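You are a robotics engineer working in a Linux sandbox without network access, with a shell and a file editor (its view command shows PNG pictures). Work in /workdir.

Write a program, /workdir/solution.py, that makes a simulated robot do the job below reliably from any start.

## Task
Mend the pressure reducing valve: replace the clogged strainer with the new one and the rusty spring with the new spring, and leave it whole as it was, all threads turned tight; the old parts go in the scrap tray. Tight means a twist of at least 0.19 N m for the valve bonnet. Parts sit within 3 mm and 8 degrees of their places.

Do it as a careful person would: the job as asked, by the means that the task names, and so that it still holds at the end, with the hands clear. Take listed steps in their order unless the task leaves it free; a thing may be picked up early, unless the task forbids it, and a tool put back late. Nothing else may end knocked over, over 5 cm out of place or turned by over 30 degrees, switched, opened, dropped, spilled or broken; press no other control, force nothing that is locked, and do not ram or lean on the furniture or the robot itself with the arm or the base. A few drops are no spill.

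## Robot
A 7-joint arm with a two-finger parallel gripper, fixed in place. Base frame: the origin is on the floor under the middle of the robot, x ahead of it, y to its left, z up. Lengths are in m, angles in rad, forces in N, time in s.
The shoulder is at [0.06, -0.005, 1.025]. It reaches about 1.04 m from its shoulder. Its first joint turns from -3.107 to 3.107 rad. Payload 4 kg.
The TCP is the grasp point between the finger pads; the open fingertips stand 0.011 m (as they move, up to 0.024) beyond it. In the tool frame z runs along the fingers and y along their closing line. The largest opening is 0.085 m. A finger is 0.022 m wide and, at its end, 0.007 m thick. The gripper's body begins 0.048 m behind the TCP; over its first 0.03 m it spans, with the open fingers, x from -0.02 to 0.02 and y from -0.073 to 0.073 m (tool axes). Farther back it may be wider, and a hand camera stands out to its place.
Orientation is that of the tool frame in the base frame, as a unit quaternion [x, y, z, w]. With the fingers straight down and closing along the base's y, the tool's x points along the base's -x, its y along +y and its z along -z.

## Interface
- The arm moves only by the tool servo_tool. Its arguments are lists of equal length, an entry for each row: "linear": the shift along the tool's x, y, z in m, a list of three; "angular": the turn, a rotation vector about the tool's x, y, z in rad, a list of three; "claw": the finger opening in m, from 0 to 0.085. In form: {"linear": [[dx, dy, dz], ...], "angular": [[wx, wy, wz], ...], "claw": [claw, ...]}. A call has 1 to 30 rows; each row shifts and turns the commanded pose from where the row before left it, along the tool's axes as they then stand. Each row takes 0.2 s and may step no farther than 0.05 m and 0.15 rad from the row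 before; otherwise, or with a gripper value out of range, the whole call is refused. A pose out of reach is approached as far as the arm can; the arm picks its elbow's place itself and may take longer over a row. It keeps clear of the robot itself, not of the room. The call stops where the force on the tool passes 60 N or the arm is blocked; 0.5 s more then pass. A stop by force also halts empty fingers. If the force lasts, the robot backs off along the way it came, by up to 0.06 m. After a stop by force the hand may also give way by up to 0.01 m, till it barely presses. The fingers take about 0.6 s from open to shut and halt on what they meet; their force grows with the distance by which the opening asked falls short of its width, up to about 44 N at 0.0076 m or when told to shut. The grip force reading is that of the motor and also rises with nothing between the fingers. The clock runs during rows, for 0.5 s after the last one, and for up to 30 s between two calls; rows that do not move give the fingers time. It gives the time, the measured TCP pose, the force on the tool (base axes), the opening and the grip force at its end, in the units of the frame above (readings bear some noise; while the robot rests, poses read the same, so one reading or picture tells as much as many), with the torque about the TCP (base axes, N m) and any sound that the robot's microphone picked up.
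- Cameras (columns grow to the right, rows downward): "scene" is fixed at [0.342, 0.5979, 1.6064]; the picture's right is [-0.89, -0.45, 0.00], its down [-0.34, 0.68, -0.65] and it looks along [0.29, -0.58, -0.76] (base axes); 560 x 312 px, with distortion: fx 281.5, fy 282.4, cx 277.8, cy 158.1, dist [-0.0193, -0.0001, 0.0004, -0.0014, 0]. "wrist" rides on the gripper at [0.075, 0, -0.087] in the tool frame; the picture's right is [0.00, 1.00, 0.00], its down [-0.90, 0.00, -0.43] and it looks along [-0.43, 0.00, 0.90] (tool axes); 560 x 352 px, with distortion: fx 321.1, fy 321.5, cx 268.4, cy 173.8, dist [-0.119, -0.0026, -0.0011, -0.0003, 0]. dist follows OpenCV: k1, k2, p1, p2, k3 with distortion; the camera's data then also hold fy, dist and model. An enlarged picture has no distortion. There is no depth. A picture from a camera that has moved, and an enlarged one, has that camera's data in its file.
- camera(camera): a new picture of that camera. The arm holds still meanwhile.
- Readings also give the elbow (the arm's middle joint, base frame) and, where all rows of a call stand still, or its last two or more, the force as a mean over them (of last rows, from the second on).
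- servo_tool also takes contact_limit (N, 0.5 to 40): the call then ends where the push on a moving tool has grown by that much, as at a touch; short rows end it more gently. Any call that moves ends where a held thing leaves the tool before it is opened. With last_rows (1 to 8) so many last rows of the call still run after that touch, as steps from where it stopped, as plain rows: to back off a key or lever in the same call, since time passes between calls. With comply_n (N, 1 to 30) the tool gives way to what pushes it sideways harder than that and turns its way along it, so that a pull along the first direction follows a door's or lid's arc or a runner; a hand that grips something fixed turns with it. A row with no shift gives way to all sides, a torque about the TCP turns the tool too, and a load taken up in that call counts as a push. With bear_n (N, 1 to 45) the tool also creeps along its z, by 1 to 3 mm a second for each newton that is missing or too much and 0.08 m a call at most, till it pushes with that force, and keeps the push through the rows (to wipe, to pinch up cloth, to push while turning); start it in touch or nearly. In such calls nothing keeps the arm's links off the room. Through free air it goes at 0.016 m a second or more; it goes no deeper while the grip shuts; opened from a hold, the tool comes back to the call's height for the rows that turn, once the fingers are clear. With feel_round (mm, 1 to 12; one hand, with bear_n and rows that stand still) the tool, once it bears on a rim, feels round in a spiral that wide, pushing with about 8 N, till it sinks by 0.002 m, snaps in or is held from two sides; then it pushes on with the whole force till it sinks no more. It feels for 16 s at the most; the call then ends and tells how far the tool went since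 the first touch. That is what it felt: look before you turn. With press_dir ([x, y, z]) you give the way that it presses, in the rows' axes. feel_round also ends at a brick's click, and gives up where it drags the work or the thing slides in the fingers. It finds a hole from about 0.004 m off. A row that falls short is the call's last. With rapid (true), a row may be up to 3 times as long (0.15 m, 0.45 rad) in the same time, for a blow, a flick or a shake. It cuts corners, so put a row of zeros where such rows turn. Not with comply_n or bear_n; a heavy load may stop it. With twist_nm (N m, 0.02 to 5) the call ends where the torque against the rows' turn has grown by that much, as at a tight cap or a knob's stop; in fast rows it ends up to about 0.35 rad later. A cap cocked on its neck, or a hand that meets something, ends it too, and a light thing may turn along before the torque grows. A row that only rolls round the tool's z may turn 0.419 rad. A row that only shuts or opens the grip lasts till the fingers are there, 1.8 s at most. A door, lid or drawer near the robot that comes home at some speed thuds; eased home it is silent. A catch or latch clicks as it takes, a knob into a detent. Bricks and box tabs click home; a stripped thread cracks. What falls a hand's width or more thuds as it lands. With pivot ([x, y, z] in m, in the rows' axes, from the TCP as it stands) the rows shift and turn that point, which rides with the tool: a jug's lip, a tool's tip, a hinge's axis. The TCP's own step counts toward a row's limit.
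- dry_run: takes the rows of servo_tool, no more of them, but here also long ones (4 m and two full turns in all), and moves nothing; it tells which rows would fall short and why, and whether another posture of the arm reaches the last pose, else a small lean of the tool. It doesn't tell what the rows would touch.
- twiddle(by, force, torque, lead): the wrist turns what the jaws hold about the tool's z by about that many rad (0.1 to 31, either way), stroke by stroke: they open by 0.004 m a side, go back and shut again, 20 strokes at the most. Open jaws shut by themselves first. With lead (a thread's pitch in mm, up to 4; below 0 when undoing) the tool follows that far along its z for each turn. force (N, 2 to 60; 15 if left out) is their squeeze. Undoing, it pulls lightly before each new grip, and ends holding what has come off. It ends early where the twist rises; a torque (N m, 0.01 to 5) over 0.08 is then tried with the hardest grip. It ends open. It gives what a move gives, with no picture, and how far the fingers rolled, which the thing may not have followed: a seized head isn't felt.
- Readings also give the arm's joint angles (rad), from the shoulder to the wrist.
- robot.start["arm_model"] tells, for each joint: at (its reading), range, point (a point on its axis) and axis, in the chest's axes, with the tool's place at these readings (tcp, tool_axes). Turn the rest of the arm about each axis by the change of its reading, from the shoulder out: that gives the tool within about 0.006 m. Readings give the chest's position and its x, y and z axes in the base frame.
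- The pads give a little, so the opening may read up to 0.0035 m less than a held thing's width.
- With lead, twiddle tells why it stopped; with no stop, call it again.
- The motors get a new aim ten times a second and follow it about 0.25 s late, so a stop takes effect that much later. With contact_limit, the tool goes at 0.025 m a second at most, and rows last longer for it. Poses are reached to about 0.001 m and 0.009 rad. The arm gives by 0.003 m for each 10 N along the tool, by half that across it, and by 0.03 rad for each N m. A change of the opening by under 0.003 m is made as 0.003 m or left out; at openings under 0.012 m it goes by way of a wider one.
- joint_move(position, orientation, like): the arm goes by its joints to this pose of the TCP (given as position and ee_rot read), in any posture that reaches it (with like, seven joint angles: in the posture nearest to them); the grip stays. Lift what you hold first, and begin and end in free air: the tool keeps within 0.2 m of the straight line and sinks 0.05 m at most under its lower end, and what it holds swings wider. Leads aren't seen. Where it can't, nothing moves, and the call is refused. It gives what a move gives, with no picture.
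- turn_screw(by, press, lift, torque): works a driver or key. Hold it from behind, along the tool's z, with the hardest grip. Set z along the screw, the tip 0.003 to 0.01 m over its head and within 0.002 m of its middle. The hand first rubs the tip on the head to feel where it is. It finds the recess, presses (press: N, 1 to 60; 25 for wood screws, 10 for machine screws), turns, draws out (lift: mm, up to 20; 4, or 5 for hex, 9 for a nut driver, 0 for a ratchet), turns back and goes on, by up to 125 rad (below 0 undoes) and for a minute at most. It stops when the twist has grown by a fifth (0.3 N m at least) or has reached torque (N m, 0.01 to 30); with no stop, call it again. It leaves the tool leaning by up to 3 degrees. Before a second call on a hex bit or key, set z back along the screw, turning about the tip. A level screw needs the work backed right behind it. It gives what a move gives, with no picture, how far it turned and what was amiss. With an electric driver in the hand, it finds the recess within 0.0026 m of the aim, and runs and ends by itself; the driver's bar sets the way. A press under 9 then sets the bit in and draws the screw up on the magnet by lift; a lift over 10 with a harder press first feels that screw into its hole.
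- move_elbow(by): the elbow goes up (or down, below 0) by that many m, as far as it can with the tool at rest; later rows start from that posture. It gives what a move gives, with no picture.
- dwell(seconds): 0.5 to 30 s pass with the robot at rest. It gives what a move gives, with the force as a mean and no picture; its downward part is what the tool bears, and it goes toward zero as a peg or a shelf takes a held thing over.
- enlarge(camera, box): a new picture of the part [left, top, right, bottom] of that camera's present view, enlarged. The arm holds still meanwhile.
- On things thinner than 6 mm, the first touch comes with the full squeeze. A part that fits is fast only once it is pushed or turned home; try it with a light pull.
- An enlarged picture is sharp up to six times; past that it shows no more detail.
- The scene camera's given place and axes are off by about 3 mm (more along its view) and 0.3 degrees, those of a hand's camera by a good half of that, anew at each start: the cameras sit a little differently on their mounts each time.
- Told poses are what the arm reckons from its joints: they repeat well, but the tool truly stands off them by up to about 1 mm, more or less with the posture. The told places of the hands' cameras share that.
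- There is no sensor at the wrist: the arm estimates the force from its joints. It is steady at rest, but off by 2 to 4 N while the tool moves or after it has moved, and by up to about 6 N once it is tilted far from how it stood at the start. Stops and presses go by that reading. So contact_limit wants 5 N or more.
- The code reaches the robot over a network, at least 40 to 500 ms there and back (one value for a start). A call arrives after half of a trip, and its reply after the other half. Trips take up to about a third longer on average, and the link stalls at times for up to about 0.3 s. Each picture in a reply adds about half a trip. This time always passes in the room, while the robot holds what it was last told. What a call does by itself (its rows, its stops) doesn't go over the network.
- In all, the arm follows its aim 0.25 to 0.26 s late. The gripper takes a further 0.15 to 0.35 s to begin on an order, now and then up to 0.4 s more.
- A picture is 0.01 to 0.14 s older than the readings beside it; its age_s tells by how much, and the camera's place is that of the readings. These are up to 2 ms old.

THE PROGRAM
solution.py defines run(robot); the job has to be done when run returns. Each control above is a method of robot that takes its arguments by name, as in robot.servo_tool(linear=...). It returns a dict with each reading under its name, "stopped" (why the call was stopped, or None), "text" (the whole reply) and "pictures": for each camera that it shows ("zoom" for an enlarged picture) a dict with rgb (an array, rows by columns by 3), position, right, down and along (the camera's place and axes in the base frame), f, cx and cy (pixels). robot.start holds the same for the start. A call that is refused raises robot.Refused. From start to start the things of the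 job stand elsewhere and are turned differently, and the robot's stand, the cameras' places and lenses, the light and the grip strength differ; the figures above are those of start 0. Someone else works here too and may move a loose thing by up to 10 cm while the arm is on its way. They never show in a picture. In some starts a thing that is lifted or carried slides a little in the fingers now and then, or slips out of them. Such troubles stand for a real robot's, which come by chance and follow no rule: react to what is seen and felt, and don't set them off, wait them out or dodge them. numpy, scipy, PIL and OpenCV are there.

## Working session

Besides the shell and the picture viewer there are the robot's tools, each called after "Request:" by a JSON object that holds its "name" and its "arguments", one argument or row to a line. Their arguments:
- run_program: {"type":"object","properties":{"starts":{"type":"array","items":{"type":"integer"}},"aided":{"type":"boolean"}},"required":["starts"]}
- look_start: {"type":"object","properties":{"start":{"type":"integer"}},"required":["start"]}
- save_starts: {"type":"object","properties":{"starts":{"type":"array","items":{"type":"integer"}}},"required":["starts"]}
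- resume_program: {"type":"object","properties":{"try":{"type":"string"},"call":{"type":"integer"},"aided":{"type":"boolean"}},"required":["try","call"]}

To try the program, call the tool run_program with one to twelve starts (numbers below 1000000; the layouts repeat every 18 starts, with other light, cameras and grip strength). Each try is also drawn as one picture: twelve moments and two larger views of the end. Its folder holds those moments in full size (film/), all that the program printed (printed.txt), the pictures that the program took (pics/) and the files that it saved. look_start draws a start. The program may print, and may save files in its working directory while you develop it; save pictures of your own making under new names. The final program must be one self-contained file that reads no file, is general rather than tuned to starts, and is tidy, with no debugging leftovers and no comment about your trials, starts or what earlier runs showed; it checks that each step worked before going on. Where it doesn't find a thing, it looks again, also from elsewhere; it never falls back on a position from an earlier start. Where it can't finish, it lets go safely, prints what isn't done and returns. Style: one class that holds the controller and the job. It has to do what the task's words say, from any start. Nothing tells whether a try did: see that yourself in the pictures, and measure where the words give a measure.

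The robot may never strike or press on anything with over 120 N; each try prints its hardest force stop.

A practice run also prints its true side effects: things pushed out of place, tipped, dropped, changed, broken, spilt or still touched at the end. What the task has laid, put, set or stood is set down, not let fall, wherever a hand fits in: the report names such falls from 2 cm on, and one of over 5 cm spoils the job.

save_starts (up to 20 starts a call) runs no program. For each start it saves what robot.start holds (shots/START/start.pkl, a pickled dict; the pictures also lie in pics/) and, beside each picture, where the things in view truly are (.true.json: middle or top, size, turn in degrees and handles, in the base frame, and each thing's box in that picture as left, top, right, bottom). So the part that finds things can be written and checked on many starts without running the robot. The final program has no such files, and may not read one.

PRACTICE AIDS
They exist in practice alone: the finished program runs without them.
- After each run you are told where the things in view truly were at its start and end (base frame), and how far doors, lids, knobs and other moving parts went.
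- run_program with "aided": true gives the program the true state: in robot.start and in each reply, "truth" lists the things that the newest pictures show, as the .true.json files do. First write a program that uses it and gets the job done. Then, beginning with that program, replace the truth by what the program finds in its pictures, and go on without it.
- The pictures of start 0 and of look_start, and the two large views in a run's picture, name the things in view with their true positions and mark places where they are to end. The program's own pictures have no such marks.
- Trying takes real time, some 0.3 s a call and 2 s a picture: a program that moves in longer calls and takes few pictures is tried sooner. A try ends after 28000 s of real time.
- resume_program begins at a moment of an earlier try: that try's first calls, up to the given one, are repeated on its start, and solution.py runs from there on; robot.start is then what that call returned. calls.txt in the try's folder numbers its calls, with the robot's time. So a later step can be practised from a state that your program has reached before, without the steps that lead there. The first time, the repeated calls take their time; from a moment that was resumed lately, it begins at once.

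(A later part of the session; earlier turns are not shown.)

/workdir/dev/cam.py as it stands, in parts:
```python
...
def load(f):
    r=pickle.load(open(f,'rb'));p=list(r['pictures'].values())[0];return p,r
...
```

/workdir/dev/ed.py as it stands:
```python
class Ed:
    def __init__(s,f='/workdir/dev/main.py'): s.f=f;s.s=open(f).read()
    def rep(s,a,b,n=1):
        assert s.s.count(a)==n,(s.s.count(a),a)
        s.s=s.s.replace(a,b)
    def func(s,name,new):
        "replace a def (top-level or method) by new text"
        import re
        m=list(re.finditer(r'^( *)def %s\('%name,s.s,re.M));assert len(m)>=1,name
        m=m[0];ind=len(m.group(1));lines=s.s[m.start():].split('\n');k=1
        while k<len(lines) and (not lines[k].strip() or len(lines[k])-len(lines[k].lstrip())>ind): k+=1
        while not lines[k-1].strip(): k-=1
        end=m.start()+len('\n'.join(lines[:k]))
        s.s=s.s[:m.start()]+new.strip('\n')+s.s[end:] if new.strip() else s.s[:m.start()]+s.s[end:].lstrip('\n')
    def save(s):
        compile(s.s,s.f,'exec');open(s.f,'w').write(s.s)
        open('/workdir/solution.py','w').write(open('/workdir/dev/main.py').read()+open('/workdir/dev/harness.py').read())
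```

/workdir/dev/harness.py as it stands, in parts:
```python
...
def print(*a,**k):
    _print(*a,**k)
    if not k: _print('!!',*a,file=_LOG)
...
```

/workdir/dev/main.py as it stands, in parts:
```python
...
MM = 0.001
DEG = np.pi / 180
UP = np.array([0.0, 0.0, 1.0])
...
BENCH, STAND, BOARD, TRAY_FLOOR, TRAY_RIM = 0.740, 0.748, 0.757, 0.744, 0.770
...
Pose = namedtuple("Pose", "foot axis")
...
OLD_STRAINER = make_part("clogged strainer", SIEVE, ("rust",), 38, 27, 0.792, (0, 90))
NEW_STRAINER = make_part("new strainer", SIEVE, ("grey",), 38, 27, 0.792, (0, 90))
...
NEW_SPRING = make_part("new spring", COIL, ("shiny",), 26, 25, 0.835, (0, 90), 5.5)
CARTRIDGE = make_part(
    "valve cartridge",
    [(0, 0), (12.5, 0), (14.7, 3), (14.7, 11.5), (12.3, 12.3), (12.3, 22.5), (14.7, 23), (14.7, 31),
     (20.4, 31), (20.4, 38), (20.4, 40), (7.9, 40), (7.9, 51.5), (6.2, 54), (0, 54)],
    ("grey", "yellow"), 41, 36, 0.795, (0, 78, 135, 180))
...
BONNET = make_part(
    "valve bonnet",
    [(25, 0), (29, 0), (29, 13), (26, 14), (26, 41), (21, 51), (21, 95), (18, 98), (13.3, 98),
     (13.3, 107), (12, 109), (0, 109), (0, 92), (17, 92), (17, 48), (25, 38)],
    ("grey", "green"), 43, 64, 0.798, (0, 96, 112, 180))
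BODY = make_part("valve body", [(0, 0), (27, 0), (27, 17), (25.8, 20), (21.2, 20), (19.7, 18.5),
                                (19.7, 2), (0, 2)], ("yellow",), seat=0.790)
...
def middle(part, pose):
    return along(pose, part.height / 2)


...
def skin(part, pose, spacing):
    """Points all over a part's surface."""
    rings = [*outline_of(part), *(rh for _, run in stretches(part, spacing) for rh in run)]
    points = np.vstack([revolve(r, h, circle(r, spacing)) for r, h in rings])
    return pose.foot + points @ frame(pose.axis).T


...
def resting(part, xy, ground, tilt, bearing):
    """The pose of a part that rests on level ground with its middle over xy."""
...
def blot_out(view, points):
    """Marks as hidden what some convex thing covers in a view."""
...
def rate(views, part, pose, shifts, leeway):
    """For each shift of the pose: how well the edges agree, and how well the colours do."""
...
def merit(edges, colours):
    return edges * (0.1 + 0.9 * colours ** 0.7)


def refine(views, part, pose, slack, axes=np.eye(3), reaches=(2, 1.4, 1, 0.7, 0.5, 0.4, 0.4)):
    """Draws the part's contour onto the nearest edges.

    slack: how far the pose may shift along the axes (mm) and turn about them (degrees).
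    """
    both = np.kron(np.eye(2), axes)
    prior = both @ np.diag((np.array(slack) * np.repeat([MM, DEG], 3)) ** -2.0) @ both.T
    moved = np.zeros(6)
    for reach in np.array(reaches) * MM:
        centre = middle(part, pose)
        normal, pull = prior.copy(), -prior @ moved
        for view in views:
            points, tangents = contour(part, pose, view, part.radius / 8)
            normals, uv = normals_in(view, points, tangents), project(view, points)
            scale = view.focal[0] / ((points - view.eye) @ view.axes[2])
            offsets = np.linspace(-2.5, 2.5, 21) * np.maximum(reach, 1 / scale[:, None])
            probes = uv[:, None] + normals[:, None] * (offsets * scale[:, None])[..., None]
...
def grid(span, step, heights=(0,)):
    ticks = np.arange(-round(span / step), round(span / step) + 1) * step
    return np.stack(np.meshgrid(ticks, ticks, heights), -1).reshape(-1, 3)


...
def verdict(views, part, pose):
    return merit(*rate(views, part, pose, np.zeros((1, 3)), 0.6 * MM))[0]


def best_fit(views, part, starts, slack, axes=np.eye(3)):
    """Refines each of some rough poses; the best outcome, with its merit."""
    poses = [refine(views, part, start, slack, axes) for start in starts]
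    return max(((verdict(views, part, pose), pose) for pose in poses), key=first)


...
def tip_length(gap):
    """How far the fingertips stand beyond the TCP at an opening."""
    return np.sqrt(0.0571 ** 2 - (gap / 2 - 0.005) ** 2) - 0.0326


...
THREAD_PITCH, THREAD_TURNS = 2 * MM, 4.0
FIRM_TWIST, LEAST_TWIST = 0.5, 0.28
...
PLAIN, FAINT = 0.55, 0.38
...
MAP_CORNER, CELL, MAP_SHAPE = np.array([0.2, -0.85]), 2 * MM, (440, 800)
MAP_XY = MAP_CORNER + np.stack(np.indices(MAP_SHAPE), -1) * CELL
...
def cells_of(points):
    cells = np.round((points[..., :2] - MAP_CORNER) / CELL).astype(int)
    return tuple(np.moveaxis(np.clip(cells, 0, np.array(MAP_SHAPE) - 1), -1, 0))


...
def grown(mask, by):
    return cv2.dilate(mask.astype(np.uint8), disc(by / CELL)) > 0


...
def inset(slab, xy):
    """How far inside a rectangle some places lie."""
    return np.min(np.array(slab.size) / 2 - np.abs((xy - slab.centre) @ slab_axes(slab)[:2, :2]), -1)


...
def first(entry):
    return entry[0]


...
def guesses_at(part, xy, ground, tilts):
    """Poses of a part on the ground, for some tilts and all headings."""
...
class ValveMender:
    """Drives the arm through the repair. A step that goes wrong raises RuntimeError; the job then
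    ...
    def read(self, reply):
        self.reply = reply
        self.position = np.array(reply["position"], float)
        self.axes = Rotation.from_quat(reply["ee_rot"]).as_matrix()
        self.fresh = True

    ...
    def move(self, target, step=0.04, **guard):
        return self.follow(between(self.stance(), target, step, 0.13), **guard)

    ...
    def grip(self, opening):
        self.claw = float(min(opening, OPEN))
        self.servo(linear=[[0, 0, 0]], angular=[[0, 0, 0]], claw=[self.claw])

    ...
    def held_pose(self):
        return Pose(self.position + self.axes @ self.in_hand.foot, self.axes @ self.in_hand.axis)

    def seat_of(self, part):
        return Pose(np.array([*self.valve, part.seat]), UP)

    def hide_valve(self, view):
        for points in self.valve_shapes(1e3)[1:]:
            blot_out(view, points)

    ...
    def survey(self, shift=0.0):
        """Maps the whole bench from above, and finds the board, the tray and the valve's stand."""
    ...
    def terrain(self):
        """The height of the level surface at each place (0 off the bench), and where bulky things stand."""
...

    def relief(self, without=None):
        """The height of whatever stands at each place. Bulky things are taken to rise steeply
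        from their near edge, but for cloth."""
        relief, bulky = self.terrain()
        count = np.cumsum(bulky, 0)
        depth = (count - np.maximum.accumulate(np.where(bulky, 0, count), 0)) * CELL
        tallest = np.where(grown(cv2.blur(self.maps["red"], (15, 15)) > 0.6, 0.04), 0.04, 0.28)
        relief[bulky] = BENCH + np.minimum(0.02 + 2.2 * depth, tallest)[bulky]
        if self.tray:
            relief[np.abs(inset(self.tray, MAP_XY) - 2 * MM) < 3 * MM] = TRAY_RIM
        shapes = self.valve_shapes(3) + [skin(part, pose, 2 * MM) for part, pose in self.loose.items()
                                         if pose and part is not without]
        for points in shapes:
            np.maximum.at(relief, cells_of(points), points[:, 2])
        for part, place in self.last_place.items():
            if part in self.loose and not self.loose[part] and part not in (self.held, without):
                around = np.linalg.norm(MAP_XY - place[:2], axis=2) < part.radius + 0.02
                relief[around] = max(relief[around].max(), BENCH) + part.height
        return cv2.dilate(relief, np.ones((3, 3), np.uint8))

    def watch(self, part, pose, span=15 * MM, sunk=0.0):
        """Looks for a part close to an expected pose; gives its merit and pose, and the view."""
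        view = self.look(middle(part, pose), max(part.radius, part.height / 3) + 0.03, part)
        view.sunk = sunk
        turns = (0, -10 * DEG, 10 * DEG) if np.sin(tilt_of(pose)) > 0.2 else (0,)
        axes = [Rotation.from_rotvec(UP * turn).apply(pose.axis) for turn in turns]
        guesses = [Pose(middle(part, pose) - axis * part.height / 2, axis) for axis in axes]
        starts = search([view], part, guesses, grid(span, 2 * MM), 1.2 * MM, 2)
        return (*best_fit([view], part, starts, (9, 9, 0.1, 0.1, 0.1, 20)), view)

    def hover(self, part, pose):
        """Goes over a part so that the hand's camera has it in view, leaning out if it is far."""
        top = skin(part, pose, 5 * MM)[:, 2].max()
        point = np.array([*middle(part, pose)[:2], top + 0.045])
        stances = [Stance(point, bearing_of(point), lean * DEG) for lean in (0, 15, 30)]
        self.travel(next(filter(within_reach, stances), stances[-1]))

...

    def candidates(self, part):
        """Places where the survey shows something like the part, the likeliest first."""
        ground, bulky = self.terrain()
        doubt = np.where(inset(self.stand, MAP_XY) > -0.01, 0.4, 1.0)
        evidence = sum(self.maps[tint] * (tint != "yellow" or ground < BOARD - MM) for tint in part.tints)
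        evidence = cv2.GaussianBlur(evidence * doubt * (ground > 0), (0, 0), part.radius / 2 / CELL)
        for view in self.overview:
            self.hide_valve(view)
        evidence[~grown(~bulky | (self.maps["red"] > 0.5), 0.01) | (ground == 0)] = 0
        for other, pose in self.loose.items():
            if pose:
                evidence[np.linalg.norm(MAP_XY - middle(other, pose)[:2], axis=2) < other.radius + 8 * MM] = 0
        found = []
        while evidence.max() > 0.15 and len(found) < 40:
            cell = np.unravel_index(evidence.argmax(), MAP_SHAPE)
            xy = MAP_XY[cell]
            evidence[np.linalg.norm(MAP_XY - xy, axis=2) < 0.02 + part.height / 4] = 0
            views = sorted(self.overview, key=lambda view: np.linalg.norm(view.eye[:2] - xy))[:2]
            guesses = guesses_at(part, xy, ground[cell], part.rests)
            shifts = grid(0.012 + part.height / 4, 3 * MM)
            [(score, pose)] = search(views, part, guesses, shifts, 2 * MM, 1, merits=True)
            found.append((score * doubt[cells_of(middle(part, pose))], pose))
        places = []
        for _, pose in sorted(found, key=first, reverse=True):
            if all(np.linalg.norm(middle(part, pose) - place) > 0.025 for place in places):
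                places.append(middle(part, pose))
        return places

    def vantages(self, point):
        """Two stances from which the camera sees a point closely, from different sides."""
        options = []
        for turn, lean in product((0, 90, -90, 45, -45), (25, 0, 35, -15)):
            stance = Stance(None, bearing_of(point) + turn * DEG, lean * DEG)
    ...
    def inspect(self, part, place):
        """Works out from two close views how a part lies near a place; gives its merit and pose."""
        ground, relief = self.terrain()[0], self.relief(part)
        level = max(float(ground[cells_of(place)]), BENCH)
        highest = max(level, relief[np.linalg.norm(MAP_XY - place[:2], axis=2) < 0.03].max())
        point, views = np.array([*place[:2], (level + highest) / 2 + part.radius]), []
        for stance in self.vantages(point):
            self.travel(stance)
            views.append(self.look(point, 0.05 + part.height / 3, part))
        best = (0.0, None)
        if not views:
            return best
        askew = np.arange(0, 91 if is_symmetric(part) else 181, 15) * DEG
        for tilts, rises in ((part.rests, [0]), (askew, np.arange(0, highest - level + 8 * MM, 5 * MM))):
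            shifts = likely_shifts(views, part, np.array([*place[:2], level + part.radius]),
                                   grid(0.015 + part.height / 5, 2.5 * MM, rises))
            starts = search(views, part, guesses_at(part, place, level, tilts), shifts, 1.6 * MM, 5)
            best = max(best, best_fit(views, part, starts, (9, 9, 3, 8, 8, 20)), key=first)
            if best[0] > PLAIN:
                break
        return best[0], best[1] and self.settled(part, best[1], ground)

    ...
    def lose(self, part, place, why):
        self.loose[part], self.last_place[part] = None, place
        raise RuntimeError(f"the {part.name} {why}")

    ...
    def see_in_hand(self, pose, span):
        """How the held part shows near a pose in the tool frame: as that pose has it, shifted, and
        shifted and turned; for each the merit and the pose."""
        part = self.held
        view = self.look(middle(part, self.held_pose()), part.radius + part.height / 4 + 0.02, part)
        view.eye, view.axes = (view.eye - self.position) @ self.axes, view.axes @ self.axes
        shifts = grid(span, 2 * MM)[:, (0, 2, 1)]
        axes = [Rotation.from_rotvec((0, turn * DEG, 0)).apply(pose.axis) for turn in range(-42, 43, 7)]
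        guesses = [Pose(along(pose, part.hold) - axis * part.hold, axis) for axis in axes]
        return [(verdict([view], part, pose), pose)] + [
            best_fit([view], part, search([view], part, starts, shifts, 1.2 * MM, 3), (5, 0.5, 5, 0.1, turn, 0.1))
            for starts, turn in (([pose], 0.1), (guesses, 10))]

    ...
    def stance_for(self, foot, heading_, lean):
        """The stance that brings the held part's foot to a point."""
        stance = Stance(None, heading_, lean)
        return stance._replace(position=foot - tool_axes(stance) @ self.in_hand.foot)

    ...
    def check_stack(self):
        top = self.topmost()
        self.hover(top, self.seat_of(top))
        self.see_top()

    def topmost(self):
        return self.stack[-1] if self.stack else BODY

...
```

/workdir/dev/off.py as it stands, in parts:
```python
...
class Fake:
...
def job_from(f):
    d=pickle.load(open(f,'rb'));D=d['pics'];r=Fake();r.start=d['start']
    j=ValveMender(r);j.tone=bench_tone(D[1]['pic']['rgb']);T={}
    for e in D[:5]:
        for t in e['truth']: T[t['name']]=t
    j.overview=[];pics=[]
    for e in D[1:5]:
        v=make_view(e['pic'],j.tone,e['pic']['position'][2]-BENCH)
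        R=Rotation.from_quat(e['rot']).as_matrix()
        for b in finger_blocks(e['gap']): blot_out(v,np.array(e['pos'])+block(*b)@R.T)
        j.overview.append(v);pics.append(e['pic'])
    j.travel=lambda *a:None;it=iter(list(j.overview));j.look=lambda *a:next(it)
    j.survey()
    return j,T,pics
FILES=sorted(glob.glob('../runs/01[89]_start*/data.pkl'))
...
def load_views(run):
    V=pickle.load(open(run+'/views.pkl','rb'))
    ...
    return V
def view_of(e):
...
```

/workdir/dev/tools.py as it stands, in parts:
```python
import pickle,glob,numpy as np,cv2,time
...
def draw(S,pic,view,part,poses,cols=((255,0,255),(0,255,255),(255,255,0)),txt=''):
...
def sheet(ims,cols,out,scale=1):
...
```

View /workdir/dev/a.png

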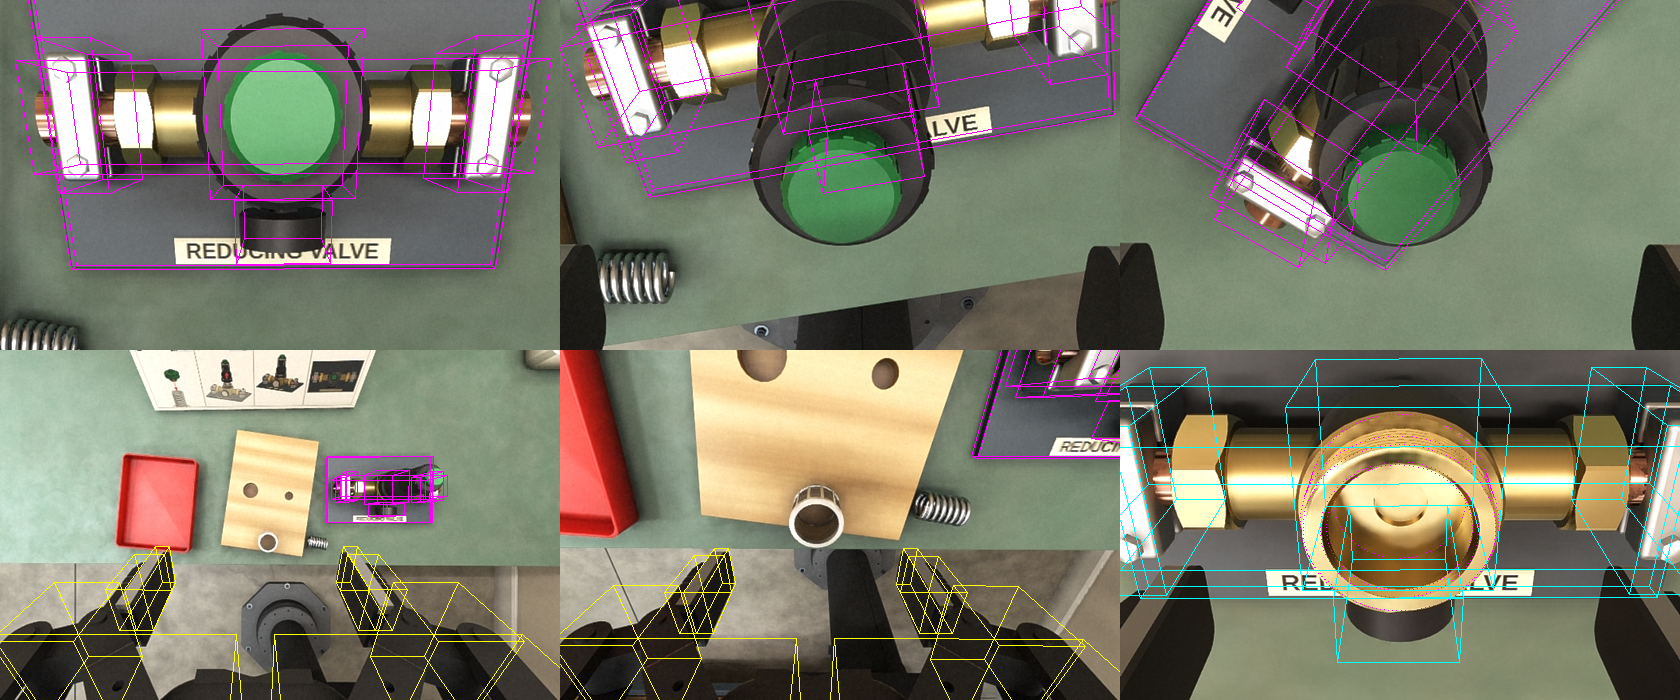

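```bash
cd /workdir/dev; sed -i 's/j.travel=lambda \*a:None;/j.travel=j.swing=j.grip=lambda *a:None;/' off.py; grep candidates ../runs/025_start13/log.txt | head -2; cat > t7.py <<'EOF'
from off import *
V=load_views('../runs/025_start13')
ims=[]
for e in V[:4]+V[8:10]:
    v=view_of(e);p=resting(NEW_STRAINER,np.array([.8312,.3195]),BENCH,np.pi/2,0)
    ims.append(draw(S,e['pic'],v,NEW_STRAINER,[p],txt=str(e['n'])))
sheet(ims,3,'a.png')
EOF
python t7.py
```

```text
  #18 candidates: new strainer 26 [[825.0, 326.0], [856.0, -484.0], [688.0, 294.0], [774.0, -65.0]] true [0.476, 0.104, 0.774] cpu 6
  #22 candidates: new spring 12 [[411.0, 130.0], [773.0, -98.0], [471.0, 100.0], [698.0, 148.0]] true [0.415, 0.13, 0.777]
```

View /workdir/dev/a.png

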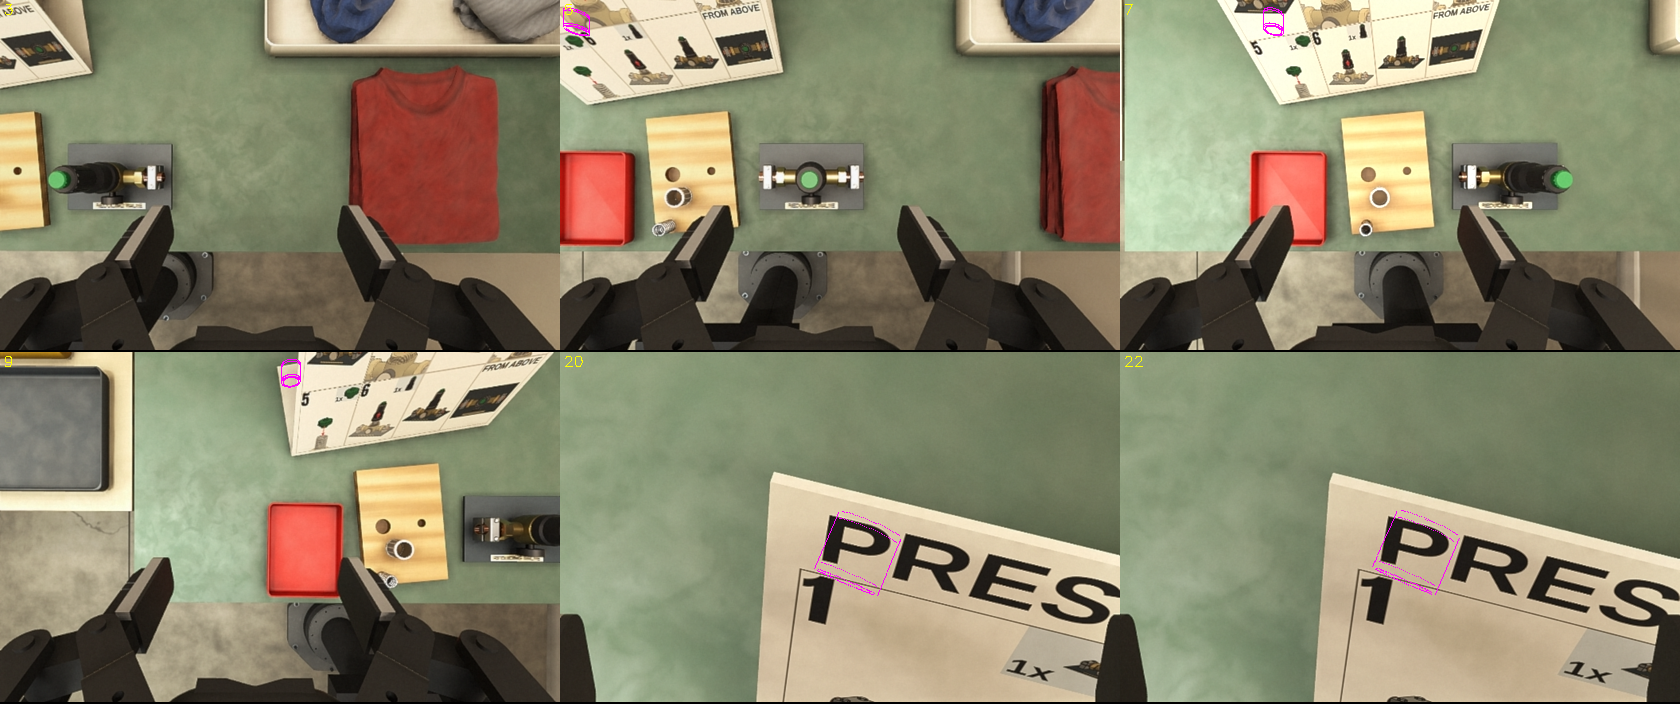

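```bash
cd /workdir/dev; python - <<'EOF'
from ed import Ed
e=Ed()
e.func('candidates','''
    def candidates(self, part):
        """Places where the survey shows something like the part, the likeliest first."""
        ground, bulky = self.terrain()
        bulky &= ~self.cloth()
        expected = self.last_place.get(part, self.board.centre if self.board else self.valve)
        odds = 1 / (1 + np.sum((MAP_XY - expected[:2]) ** 2, 2) / 0.5 ** 2)
        odds[(inset(self.stand, MAP_XY) > -0.01) | grown(bulky, 0.025)] *= 0.4
        odds[bulky | (ground == 0)] = 0
        for other, pose in self.loose.items():
            if pose:
                odds[np.linalg.norm(MAP_XY - middle(other, pose)[:2], axis=2) < other.radius + 8 * MM] = 0
        share = sum(self.maps[tint] * (tint != "yellow" or ground < BOARD - MM) for tint in part.tints)
        blob, around = (cv2.GaussianBlur(share * (ground > 0), (0, 0), k * part.radius / CELL) for k in (0.5, 2))
        evidence = (blob - 0.7 * around) * odds
        for view in self.overview:
            self.hide_valve(view)
        found = []
        while evidence.max() > 0.04 and len(found) < 30:
            cell = np.unravel_index(evidence.argmax(), MAP_SHAPE)
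            xy = MAP_XY[cell]
            evidence[np.linalg.norm(MAP_XY - xy, axis=2) < 0.02 + part.height / 4] = 0
            views = sorted(self.overview, key=lambda view: np.linalg.norm(view.eye[:2] - xy))[:2]
            guesses = guesses_at(part, xy, ground[cell], part.rests)
            score, pose = search(views, part, guesses, grid(0.012 + part.height / 4, 3 * MM), 2 * MM)[0]
            found.append((score * odds[cells_of(middle(part, pose))], middle(part, pose)))
        places = []
        for _, place in sorted(found, key=first, reverse=True):
            if all(np.linalg.norm(place - other) > 0.025 for other in places):
                places.append(place)
        return places
''')
e.func('search','''
def search(views, part, guesses, shifts, leeway):
    """Each guessed pose under the shift that suits it best, with its merit; the best first."""
    found = []
    for guess in guesses:
        scores = merit(*rate(views, part, guess, shifts, leeway))
        found.append((scores.max(), guess._replace(foot=guess.foot + shifts[scores.argmax()])))
    return sorted(found, key=first, reverse=True)
''')
e.func('best_fit','''
def best_fit(views, part, rough, slack):
    """Refines each of some rough finds; the best outcome, with its merit."""
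    poses = [refine(views, part, pose, slack) for _, pose in rough]
    return max(((verdict(views, part, pose), pose) for pose in poses), key=first)
''')
e.rep('''def refine(views, part, pose, slack, axes=np.eye(3), reaches=(2, 1.4, 1, 0.7, 0.5, 0.4, 0.4)):''','''def refine(views, part, pose, slack):''')
e.rep('''    both = np.kron(np.eye(2), axes)
    prior = both @ np.diag((np.array(slack) * np.repeat([MM, DEG], 3)) ** -2.0) @ both.T
''','''    prior = np.diag((np.array(slack) * np.repeat([MM, DEG], 3)) ** -2.0)
''')
e.rep("for reach in np.array(reaches) * MM:","for reach in np.array([2, 1.4, 1, 0.7, 0.5, 0.4, 0.4]) * MM:")
e.rep("grid(span, 2 * MM), 1.2 * MM, 2)","grid(span, 2 * MM), 1.2 * MM)[:2]")
e.rep("shifts, 1.6 * MM, 5)","shifts, 1.6 * MM)[:5]")
e.rep("shifts, 1.2 * MM, 3), (5","shifts, 1.2 * MM)[:3], (5")
e.rep('''        tallest = np.where(grown(cv2.blur(self.maps["red"], (15, 15)) > 0.6, 0.04), 0.04, 0.28)
''','''        tallest = np.where(self.cloth(), 0.04, 0.28)
''')
e.rep('''    def relief(self''','''    def cloth(self):
        return grown(cv2.blur(self.maps["red"], (15, 15)) > 0.6, 0.04)

    def relief(self''')
e.rep('''        if not views:
            return best
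''','''        if not views or np.linalg.norm(views[0].eye - views[1].eye) < 0.03:
            return best
''')
e.save()
s=open('off.py').read()
s+='''
def job_from_views(run,k=0):
    V=load_views(run);d=pickle.load(open('../runs/018_start0/data.pkl','rb'));r=Fake();r.start=d['start'];j=ValveMender(r);j.tone=V[0]['tone']
    it=iter([view_of(e) for e in V[k:k+4]]);j.travel=j.swing=j.grip=lambda *a:None;j.look=lambda *a:next(it);j.survey()
    return j,V[k+3]['truth'],[e['pic'] for e in V[k:k+4]]
'''
open('off.py','w').write(s)
EOF
cat > t6.py <<'EOF'
from off import *
import sys
for f in (FILES+['../runs/025_start13','../runs/025_start2'])[int(sys.argv[1])::2]:
    j,T,pics=(job_from if f.endswith('pkl') else job_from_views)(f);out=f[17:19]
    for part in (NEW_STRAINER,NEW_SPRING):
        t0=time.time();c=np.array(T[part.name]['centre']);P=j.candidates(part)
        d=[np.linalg.norm(p[:2]-c[:2]) for p in P];k=int(np.argmin(d));t=T[part.name]
        out+=' | %s rank %d/%d d %.0f tilt %d t%.0f'%(part.name,k,len(P),d[k]*1e3,t['tilt'],time.time()-t0)
        j.loose[part]=resting(part,c,t['foot_top_z'][0],t['tilt']*DEG,0)
    print(out,flush=True)
EOF
(python t6.py 0 > o0.txt & python t6.py 1 > o1.txt; wait); cat o0.txt o1.txt
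```

```text
0/ | new strainer rank 0/16 d 3 tilt 0 t4 | new spring rank 0/12 d 2 tilt 0 t3
2/ | new strainer rank 0/20 d 1 tilt 0 t4 | new spring rank 0/10 d 2 tilt 0 t2
4/ | new strainer rank 0/20 d 2 tilt 90 t4 | new spring rank 0/10 d 1 tilt 0 t2
6/ | new strainer rank 0/21 d 3 tilt 0 t4 | new spring rank 0/11 d 1 tilt 0 t2
8/ | new strainer rank 0/18 d 2 tilt 0 t4 | new spring rank 0/8 d 1 tilt 0 t2
12 | new strainer rank 0/17 d 3 tilt 0 t6 | new spring rank 0/9 d 1 tilt 0 t2
15 | new strainer rank 0/20 d 1 tilt 0 t4 | new spring rank 0/10 d 1 tilt 90 t2
9/ | new strainer rank 0/23 d 4 tilt 0 t4 | new spring rank 0/11 d 5 tilt 0 t2
2 | new strainer rank 0/19 d 2 tilt 0 t4 | new spring rank 0/12 d 6 tilt 0 t2
1/ | new strainer rank 0/18 d 3 tilt 0 t4 | new spring rank 0/11 d 4 tilt 90 t2
3/ | new strainer rank 0/23 d 3 tilt 0 t4 | new spring rank 0/8 d 3 tilt 90 t2
5/ | new strainer rank 0/19 d 4 tilt 0 t4 | new spring rank 0/8 d 3 tilt 0 t2
7/ | new strainer rank 0/15 d 1 tilt 0 t4 | new spring rank 0/11 d 3 tilt 0 t2
10 | new strainer rank 0/22 d 2 tilt 0 t4 | new spring rank 0/10 d 2 tilt 0 t2
13 | new strainer rank 0/21 d 1 tilt 0 t5 | new spring rank 0/11 d 1 tilt 0 t3
17 | new strainer rank 0/19 d 1 tilt 0 t5 | new spring rank 0/10 d 3 tilt 0 t2
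13 | new strainer rank 0/21 d 1 tilt 0 t4 | new spring rank 0/16 d 4 tilt 0 t3
```

```bash
cd /workdir/dev; python - <<'EOF'
from ed import Ed
e=Ed()
e.func('see_top','''
    def see_top(self):
        """Follows the valve's axis, and gives how far off it the topmost part sits; if that part does
        not show there, it counts as lost."""
        top = self.topmost()
        pose, _ = self.see_seated(BONNET if top is BONNET else BODY)
        if pose and (top is not BONNET or np.linalg.norm(pose.foot[:2] - self.valve) < 3 * MM):
            self.valve = self.valve + 0.8 * (pose.foot[:2] - self.valve)
        if top not in (BODY, BONNET):
            pose, _ = self.see_seated(top)
        if pose is None and top is BODY:
            raise RuntimeError("the valve's body does not show")
        if pose is None or np.linalg.norm(pose.foot[:2] - self.valve) > 3.5 * MM:
            self.lose(self.stack.pop(), self.seat_of(top).foot, "does not sit in the valve")
        return pose.foot - self.seat_of(top).foot
''')
e.func('see_seated','''
    def see_seated(self, part, span=8 * MM):
        """Where a part sits in the valve, from where the hand is (None if it does not show), and the view."""
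        below = [BODY, *self.stack][-2] if part in self.stack else None
        sunk = below.seat + below.height - part.seat if part in (OLD_STRAINER, NEW_STRAINER, CARTRIDGE) else 0.0
        merit_, pose, view = self.watch(part, self.seat_of(part), span, sunk)
        return pose if merit_ > FAINT else None, view
''')
e.rep('''                if pose and part is not seeking:
                    blot_out(view, skin(part, pose, 5 * MM))
''','''                if pose and part is not seeking:
                    blot_out(view, skin(part, pose, 5 * MM))
        if seeking is BODY:
            for part in self.stack:
                points = skin(part, self.seat_of(part), 5 * MM)
                blot_out(view, points[points[:, 2] > BODY.seat + BODY.height - 2 * MM])
''')
e.rep('''        self.hover(top, self.seat_of(top))
        self.see_top()
''','''        self.hover(top, self.seat_of(top))
        return self.see_top()
''')
e.rep('''        self.check_stack()
        pose = self.seat_of(part)
''','''        off = self.check_stack()
        pose = Pose(self.seat_of(part).foot + off * (part is not BONNET), UP)
''')
e.rep('''        self.see_top()
        above = np.array([*self.valve, entry])
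        seat = self.seat_of(part).foot + UP * THREAD_TURNS * THREAD_PITCH * (part is BONNET)
        self.move(self.stance_for(above + UP * 0.012, bearing, 0.0), 0.015)
''','''        off = self.see_top() * (part is not BONNET)
        above = np.array([*self.valve, entry]) + off * (1 - 0.8 * MM / max(np.linalg.norm(off), 0.8 * MM))
        depth = entry - part.seat - THREAD_TURNS * THREAD_PITCH * (part is BONNET)
        self.move(self.stance_for(above + UP * 0.012, bearing, 0.0), 0.015)
''')
e.rep('''            self.move(self.stance_for(seat + nudge - UP * 3 * MM, bearing, lean), 4 * MM, contact_limit=6)
            if self.held_pose().foot[2] < seat[2] + 2.2 * MM:
                break
''','''            self.move(self.stance_for(above + nudge - UP * (depth + 3 * MM), bearing, lean), 4 * MM, contact_limit=6)
            fingers_down = self.position[2] - tip_length(part.width) < BODY.seat + BODY.height + 2.5 * MM
            if entry - self.held_pose().foot[2] > (4 * MM if fingers_down else depth - 2.2 * MM):
                break
''')
e.rep("FIRM_TWIST, LEAST_TWIST = 0.5, 0.28","FIRM_TWIST, LEAST_TWIST = 0.6, 0.28")
e.rep('''        part, self.held = self.held, None
        self.grip(part.width + 0.014)
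''','''        part, self.held = self.held, None
        self.grip(part.width + 0.014)
''')
e.save()
EOF
```

```text
(no output)
```

Request:
{"name": "run_program", "arguments": {
  "starts": [0,1,3,4,7,13],
  "aided": true
}}

```text
start 0: the program ran to its end; ended at 383 s after 172 calls; force stops 0; side effects: none; picture: runs/026_start0/film.png
truly, at the start (base frame, m): new strainer middle [0.56, 0.128, 0.774], turned -139.0 degrees; new spring middle [0.624, 0.012, 0.777], turned 49.0 degrees; valve bonnet middle [0.665, -0.16, 0.853], turned -90.0 degrees; scrap top [0.665, 0.305, 0.744], turned -62.0 degrees
truly, at the end (base frame, m): new strainer middle [0.56, 0.128, 0.774], turned -139.0 degrees; valve cartridge middle [0.665, -0.16, 0.822], turned -90.0 degrees; new spring middle [0.624, 0.012, 0.777], turned 49.0 degrees; spring plate middle [0.62, -0.435, 0.751], turned -113.0 degrees; valve bonnet middle [0.652, -0.334, 0.794], turned -172.0 degrees; clogged strainer middle [0.665, -0.16, 0.809], turned -90.0 degrees; rusty spring middle [0.637, 0.263, 0.764], turned -47.0 degrees; scrap top [0.665, 0.305, 0.744], turned -62.0 degrees; spares board middle [0.656, 0.066, 0.748], turned -85.0 degrees; reducing valve stand middle [0.665, -0.16, 0.775], turned -90.0 degrees
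220 s: the valve cartridge does not sit in the valve
271 s: the fingers cannot get at the valve cartridge
304 s: the fingers cannot get at the valve cartridge
324 s: the fingers cannot get at the valve cartridge
343 s: the fingers cannot get at the valve cartridge
362 s: the fingers cannot get at the valve cartridge
380 s: the fingers cannot get at the valve cartridge
Not done: the new strainer is not in the valve; the valve cartridge is not in the valve; the new spring is not in the valve; the spring plate is not in the valve; the valve bonnet is not in the valve; the clogged strainer is not in the scrap tray; the bonnet is not tightened

start 1: the program ran to its end; ended at 386 s after 172 calls; force stops 0; side effects: none; picture: runs/026_start1/film.png
truly, at the start (base frame, m): new strainer middle [0.406, 0.041, 0.774], turned -30.0 degrees; new spring middle [0.447, 0.125, 0.752], turned -3.0 degrees; valve bonnet middle [0.515, -0.21, 0.853], turned -90.0 degrees; scrap top [0.517, 0.223, 0.744], turned -95.0 degrees; spares board middle [0.52, 0.018, 0.748], turned -86.0 degrees
truly, at the end (base frame, m): new strainer middle [0.406, 0.041, 0.774], turned -30.0 degrees; valve cartridge middle [0.515, -0.21, 0.822], turned -90.0 degrees; new spring middle [0.447, 0.125, 0.752], turned -3.0 degrees; spring plate middle [0.649, -0.318, 0.751], turned -93.0 degrees; valve bonnet middle [0.648, -0.218, 0.794], turned -149.0 degrees; clogged strainer middle [0.515, -0.21, 0.809], turned -90.0 degrees; rusty spring middle [0.561, 0.198, 0.764], turned -49.0 degrees; scrap top [0.517, 0.223, 0.744], turned -95.0 degrees; spares board middle [0.52, 0.018, 0.748], turned -86.0 degrees; reducing valve stand middle [0.515, -0.21, 0.775], turned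 -90.0 degrees; reducing valve leaflet middle [0.819, 0.083, 0.873], turned -84.0 degrees
214 s: the valve cartridge does not sit in the valve
267 s: the fingers cannot get at the valve cartridge
302 s: the fingers cannot get at the valve cartridge
323 s: the fingers cannot get at the valve cartridge
343 s: the fingers cannot get at the valve cartridge
364 s: the fingers cannot get at the valve cartridge
384 s: the fingers cannot get at the valve cartridge
Not done: the new strainer is not in the valve; the valve cartridge is not in the valve; the new spring is not in the valve; the spring plate is not in the valve; the valve bonnet is not in the valve; the clogged strainer is not in the scrap tray; the bonnet is not tightened

start 3: the program ran to its end; ended at 510 s after 265 calls; force stops 0; side effects: none; picture: runs/026_start3/film.png
truly, at the start (base frame, m): new strainer middle [0.508, 0.126, 0.774], turned -105.0 degrees; new spring middle [0.504, 0.022, 0.752], turned -10.0 degrees; valve bonnet middle [0.615, -0.11, 0.853], turned -90.0 degrees; scrap top [0.584, 0.352, 0.744], turned -95.0 degrees; reducing valve stand middle [0.615, -0.11, 0.775], turned -90.0 degrees; spares board middle [0.606, 0.121, 0.748], turned -98.0 degrees
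truly, at the end (base frame, m): new strainer middle [0.615, -0.11, 0.809], turned -131.0 degrees; valve cartridge middle [0.616, -0.11, 0.822], turned -90.0 degrees; new spring middle [0.504, 0.022, 0.752], turned -10.0 degrees; spring plate middle [0.616, -0.282, 0.751], turned -106.0 degrees; valve bonnet middle [0.748, -0.11, 0.794], turned -154.0 degrees; clogged strainer middle [0.581, 0.33, 0.761], turned -47.0 degrees; rusty spring middle [0.633, 0.326, 0.764], turned -49.0 degrees; scrap top [0.584, 0.352, 0.744], turned -95.0 degrees; reducing valve stand middle [0.615, -0.11, 0.775], turned -90.0 degrees; spares board middle [0.606, 0.121, 0.748], turned -98.0 degrees
289 s: the valve cartridge does not sit in the valve
413 s: the fingers cannot get at the valve cartridge
435 s: the fingers cannot get at the valve cartridge
454 s: the fingers cannot get at the valve cartridge
472 s: the fingers cannot get at the valve cartridge
490 s: the fingers cannot get at the valve cartridge
508 s: the fingers cannot get at the valve cartridge
Not done: the valve cartridge is not in the valve; the new spring is not in the valve; the spring plate is not in the valve; the valve bonnet is not in the valve; the bonnet is not tightened

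start 4: the program ran to its end; ended at 748 s after 367 calls; force stops 0; side effects: none; picture: runs/026_start4/film.png
truly, at the start (base frame, m): new strainer middle [0.427, 0.085, 0.759], turned -84.0 degrees; new spring middle [0.518, 0.04, 0.777], turned -84.0 degrees; valve bonnet middle [0.565, -0.16, 0.853], turned -90.0 degrees; scrap top [0.546, 0.309, 0.744], turned -64.0 degrees
truly, at the end (base frame, m): new strainer middle [0.565, -0.16, 0.809], turned -143.0 degrees; valve cartridge middle [0.627, -0.341, 0.767], turned -85.0 degrees; new spring middle [0.518, 0.04, 0.777], turned -84.0 degrees; spring plate middle [0.54, -0.333, 0.751], turned -107.0 degrees; valve bonnet middle [0.7, -0.233, 0.794], turned -156.0 degrees; clogged strainer middle [0.564, 0.294, 0.761], turned -43.0 degrees; rusty spring middle [0.511, 0.27, 0.764], turned -41.0 degrees; scrap top [0.546, 0.309, 0.744], turned -64.0 degrees; spares board middle [0.594, 0.088, 0.748], turned -84.0 degrees; reducing valve stand middle [0.565, -0.16, 0.775], turned -90.0 degrees
233 s: the valve cartridge does not sit in the valve
330 s: the clogged strainer does not sit in the valve
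467 s: the new strainer does not sit in the valve
560 s: the fingers did not close on the new strainer
597 s: the fingers did not close on the new strainer
634 s: the fingers did not close on the new strainer
671 s: the fingers did not close on the new strainer
707 s: the fingers did not close on the new strainer
744 s: the fingers did not close on the new strainer
Not done: the new strainer is not in the valve; the valve cartridge is not in the valve; the new spring is not in the valve; the spring plate is not in the valve; the valve bonnet is not in the valve; the bonnet is not tightened

start 7: the program ran to its end; ended at 791 s after 394 calls; force stops 0; side effects: none; picture: runs/026_start7/film.png
truly, at the start (base frame, m): new strainer middle [0.633, -0.014, 0.774], turned 179.0 degrees; new spring middle [0.569, -0.076, 0.777], turned -38.0 degrees; valve bonnet middle [0.665, -0.26, 0.853], turned -90.0 degrees; scrap top [0.67, 0.197, 0.744], turned -68.0 degrees
truly, at the end (base frame, m): valve bonnet middle [0.665, -0.26, 0.853], turned 115.0 degrees; clogged strainer middle [0.681, 0.178, 0.761], turned -51.0 degrees; rusty spring middle [0.632, 0.158, 0.764], turned -54.0 degrees; scrap top [0.67, 0.197, 0.744], turned -68.0 degrees; spares board middle [0.686, -0.018, 0.748], turned -89.0 degrees
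213 s: the valve cartridge does not sit in the valve
306 s: the clogged strainer does not sit in the valve
389 s: the new strainer does not sit in the valve
The bonnet was turned 4.32 times, up to 0.80 N m.
652 s: the valve bonnet does not sit in the valve
The valve is mended.

start 13: the program ran to its end; ended at 438 s after 172 calls; force stops 0; side effects: none; picture: runs/026_start13/film.png
truly, at the start (base frame, m): new strainer middle [0.476, 0.104, 0.774], turned -11.0 degrees; new spring middle [0.415, 0.13, 0.777], turned -16.0 degrees; valve bonnet middle [0.515, -0.16, 0.853], turned -90.0 degrees; scrap top [0.471, 0.29, 0.744], turned -91.0 degrees; reducing valve stand middle [0.515, -0.16, 0.775], turned -90.0 degrees
truly, at the end (base frame, m): new strainer middle [0.476, 0.104, 0.774], turned -11.0 degrees; valve cartridge middle [0.515, -0.16, 0.822], turned -90.0 degrees; new spring middle [0.415, 0.13, 0.777], turned -16.0 degrees; spring plate middle [0.648, -0.058, 0.751], turned -76.0 degrees; valve bonnet middle [0.648, -0.161, 0.794], turned -153.0 degrees; clogged strainer middle [0.515, -0.16, 0.809], turned -90.0 degrees; rusty spring middle [0.517, 0.266, 0.764], turned -41.0 degrees; scrap top [0.471, 0.29, 0.744], turned -91.0 degrees; spares board middle [0.523, 0.087, 0.748], turned -85.0 degrees; reducing valve stand middle [0.515, -0.16, 0.775], turned -90.0 degrees; reducing valve leaflet middle [0.796, 0.123, 0.873], turned -81.0 degrees
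247 s: the valve cartridge does not sit in the valve
304 s: the fingers cannot get at the valve cartridge
342 s: the fingers cannot get at the valve cartridge
366 s: the fingers cannot get at the valve cartridge
389 s: the fingers cannot get at the valve cartridge
412 s: the fingers cannot get at the valve cartridge
435 s: the fingers cannot get at the valve cartridge
Not done: the new strainer is not in the valve; the valve cartridge is not in the valve; the new spring is not in the valve; the spring plate is not in the valve; the valve bonnet is not in the valve; the clogged strainer is not in the scrap tray; the bonnet is not tightened
```

```bash
cd /workdir; grep -h -E "watch: valve body|watch: valve cartridge|watch: clogged|inspect" runs/026_start{0,4,7}/log.txt | cut -c1-170 | head -60; grep -h -B3 "bonnet does not sit" runs/026_start7/log.txt | cut -c1-600
```

```text
  #22 inspect: new strainer near [558.0, 126.0] 0.82 at [558.3, 128.1, 774.0] tilt 0 err [-1.7, 0.1, 0.0] truetilt 0
  #26 inspect: new spring near [624.0, 12.0] 0.73 at [622.0, 11.8, 777.0] tilt 0 err [-2.0, -0.2, 0.0] truetilt 0
  #75 watch: valve body 0.38 [668.4, -161.2, 790.0]
  #92 watch: valve body 0.34 [668.1, -161.1, 790.0]
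  #109 watch: valve body 0.44 [668.2, -161.7, 790.0]
  #110 watch: valve cartridge 0.85 at [663.8, -160.1, 822.0] tilt 0 err [-1.2, -0.1, 0.0] truetilt 0
  #125 inspect: valve cartridge near [667.4, -161.4] 0.57 at [656.9, -160.5, 819.7] tilt 17 err [-8.1, -0.5, -2.3] truetilt 0 cpu 14
  #22 inspect: new strainer near [427.0, 87.0] 0.83 at [428.0, 84.2, 758.8] tilt 90 err [1.0, -0.8, -0.2] truetilt 90
  #26 inspect: new spring near [518.0, 40.0] 0.73 at [517.5, 38.9, 777.0] tilt 0 err [-0.5, -1.1, 0.0] truetilt 0
  #75 watch: valve body 0.36 [569.3, -162.9, 790.0]
  #92 watch: valve body 0.34 [569.6, -162.6, 790.0]
  #109 watch: valve body 0.44 [569.9, -163.4, 790.0]
  #110 watch: valve cartridge 0.85 at [564.9, -161.2, 822.0] tilt 0 err [-0.1, -1.2, 0.0] truetilt 0
  #125 inspect: valve cartridge near [569.1, -163.0] 0.60 at [561.6, -158.5, 824.0] tilt 12 err [-3.4, 1.5, 2.0] truetilt 0 cpu 14
  #129 watch: valve cartridge 0.71 at [563.7, -160.2, 824.0] tilt 12 err [-1.3, -0.2, 2.0] truetilt 0
  #131 watch: valve cartridge 0.68 at [563.7, -159.6, 824.0] tilt 12 err [-1.3, 0.4, 2.0] truetilt 0
  #145 watch: valve cartridge 0.83 at [628.1, -342.9, 770.6] tilt 0 err [1.1, -1.9, 3.6] truetilt 0
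  #147 watch: valve body 0.29 [571.7, -163.4, 790.0]
  #148 watch: clogged strainer 0.82 at [565.1, -161.6, 809.0] tilt 0 err [0.1, -1.6, 0.0] truetilt 0
  #163 inspect: clogged strainer near [569.1, -163.0] 0.82 at [565.0, -161.8, 809.8] tilt 1 err [0.0, -1.8, 0.8] truetilt 0 cpu 5
  #165 watch: valve body 0.31 [568.0, -161.4, 790.0]
  #166 watch: clogged strainer 0.83 at [565.0, -161.7, 809.0] tilt 0 err [0.0, -1.7, 0.0] truetilt 0
  #180 watch: clogged strainer 0.87 at [564.8, 293.4, 761.0] tilt 0 err [0.8, -0.6, 0.0] truetilt 0
  #211 watch: valve body 0.74 [565.6, -161.4, 790.0]
  #227 watch: valve body 0.43 [569.3, -161.2, 790.0]
  #243 inspect: new strainer near [568.5, -161.3] 0.46 at [565.7, -164.0, 822.2] tilt 5 err [0.7, -4.0, 13.2] truetilt 180 cpu 6
  #247 inspect: new strainer near [514.0, -158.0] 0.33 at [530.3, -161.8, 780.1] tilt 72 err [-34.7, -1.8, -28.9] truetilt 180 cpu 5
  #251 inspect: new strainer near [529.0, -200.0] 0.39 at [529.2, -200.4, 766.8] tilt 90 err [-35.8, -40.4, -42.2] truetilt 180 cpu 6
  #255 inspect: new strainer near [529.0, -125.0] 0.40 at [531.5, -125.4, 775.8] tilt 90 err [-33.5, 34.6, -33.2] truetilt 180 cpu 5
  #259 inspect: new strainer near [513.0, -252.0] 0.33 at [516.5, -254.7, 758.8] tilt 90 err [-48.5, -94.7, -50.2] truetilt 180 cpu 5
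  #22 inspect: new strainer near [630.0, -13.0] 0.81 at [632.1, -13.6, 774.0] tilt 0 err [-0.9, 0.4, 0.0] truetilt 0
  #26 inspect: new spring near [567.0, -71.0] 0.77 at [567.8, -75.3, 777.0] tilt 0 err [-1.2, 0.7, 0.0] truetilt 0
  #75 watch: valve body 0.32 [669.0, -259.7, 790.0]
  #92 watch: valve body 0.33 [669.2, -259.9, 790.0]
  #109 watch: valve body 0.41 [670.1, -261.0, 790.0]
  #110 watch: valve cartridge 0.86 at [664.8, -259.5, 822.0] tilt 0 err [-0.2, 0.5, 0.0] truetilt 0
  #125 inspect: valve cartridge near [669.1, -260.7] 0.63 at [659.8, -257.6, 823.0] tilt 13 err [-5.2, 2.4, 1.0] truetilt 0 cpu 14
  #128 watch: valve cartridge 0.75 at [662.1, -258.2, 823.0] tilt 13 err [-2.9, 1.8, 1.0] truetilt 0
  #130 watch: valve cartridge 0.69 at [662.4, -258.0, 823.0] tilt 13 err [-2.6, 2.0, 1.0] truetilt 0
  #144 watch: valve cartridge 0.81 at [575.6, -310.3, 767.0] tilt 0 err [-0.4, -0.3, 0.0] truetilt 0
  #146 watch: valve body 0.26 [671.6, -262.0, 790.0]
  #147 watch: clogged strainer 0.77 at [664.4, -258.8, 809.0] tilt 0 err [-0.6, 0.2, 0.0] truetilt 0
  #162 inspect: clogged strainer near [669.1, -260.7] 0.78 at [664.3, -258.8, 809.3] tilt 1 err [-0.7, 0.2, 0.3] truetilt 0 cpu 5
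  #164 watch: valve body 0.30 [667.1, -259.9, 790.0]
  #165 watch: clogged strainer 0.78 at [664.4, -258.9, 809.0] tilt 0 err [-0.6, 0.1, 0.0] truetilt 0
  #179 watch: clogged strainer 0.83 at [680.1, 178.2, 761.0] tilt 0 err [-0.9, 0.2, 0.0] truetilt 0
  #190 watch: valve body 0.74 [664.9, -259.5, 790.0]
  #198 watch: valve body 0.39 [669.1, -260.5, 790.0]
  #214 inspect: new strainer near [668.2, -260.3] 0.78 at [664.5, -259.1, 809.1] tilt 0 err [-0.5, -0.1, 0.1] truetilt 0 cpu 6
  #217 watch: valve cartridge 0.86 at [575.4, -310.2, 767.0] tilt 0 err [-0.6, -0.2, 0.0] truetilt 0
  #219 watch: valve cartridge 0.85 at [575.5, -310.2, 767.0] tilt 0 err [-0.5, -0.2, 0.0] truetilt 0
  #225 watch: valve body 0.48 [668.7, -260.2, 790.0]
  #234 watch: valve body 0.36 [670.1, -260.7, 790.0]
  #235 watch: valve cartridge 0.88 at [665.6, -259.7, 822.0] tilt 0 err [-0.4, 0.3, 0.0] truetilt 0
  #246 watch: valve body 0.43 [669.3, -260.6, 790.0]
  #247 watch: valve cartridge 0.75 at [665.9, -259.8, 822.0] tilt 0 err [-0.1, 0.2, 0.0] truetilt 0
  #255 watch: valve body 0.32 [670.4, -260.7, 790.0]
  #267 watch: valve body 0.31 [669.7, -260.1, 790.0]
  #276 watch: valve body 0.35 [670.4, -260.5, 790.0]
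  #288 watch: valve body 0.18 [668.5, -259.5, 790.0]
    #301 servo_tool stop: row 23: the force on the tool chan F [2.0, -1.5, 1.1] M [0.32, 0.12, 0.06] z 0.8872 ('foot est 805.1', [0.804, 0.919]) 
 0.02/-69.0 0.03/-75.0 0.12/-81.0 -0.05/-84.0 0.04/-90.0 0.05/-96.0 0.19/-102.0 0.18/-104.0 0.15/-106.0 0.15/-112.0 0.02/-118.0 0.25/-123.0 0.16/-126.0 0.10/-132.0 0.15/-137.0 0.02/-143.0 0.06/-149.0 0.23/-154.0 0.20/-156.0 0.07/-159.0 0.05/-164.0 0.07/-170.0 0.15/-176.0 0.09/178.0 0.10/172.0 0.13/167.0 0.15/161.0 0.09/155.0 0.07/150.0 0.09/144.0 0.16/138.0 0.20/133.0 0.16/130.0 0.15/125.0 0.43/120.0 0.44/119.0 0.53/116.0 0.60/115.0 0.80/115.0!! The bonnet was turned 4.32 times, up to 0.80 N m.
  #373 watch: valve bonnet 0.59 at [665.3, -259.7, 852.5] tilt 0 err [0.3, 0.3, -0.5] truetilt 0
!! 652 s: the valve bonnet does not sit in the valve
```

```bash
cd /workdir/dev; cat > t7.py <<'EOF'
from off import *
V={e['n']:e for e in load_views('../runs/026_start7')}
ims=[]
for n in (75,109,146,190,198,225):
    e=V[n];v=view_of(e);p=Pose(np.array([.6647,-.2595,.79]),UP)
    pic=dict(e['pic']);pic['rgb']=(pic['rgb']*(0.5+0.5*v.clear[...,None])).astype('u1')
    ims.append(draw(S,pic,v,BODY,[p],txt=str(e['n'])))
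sheet(ims,3,'a.png')
EOF
python t7.py
```

```text
(no output)
```

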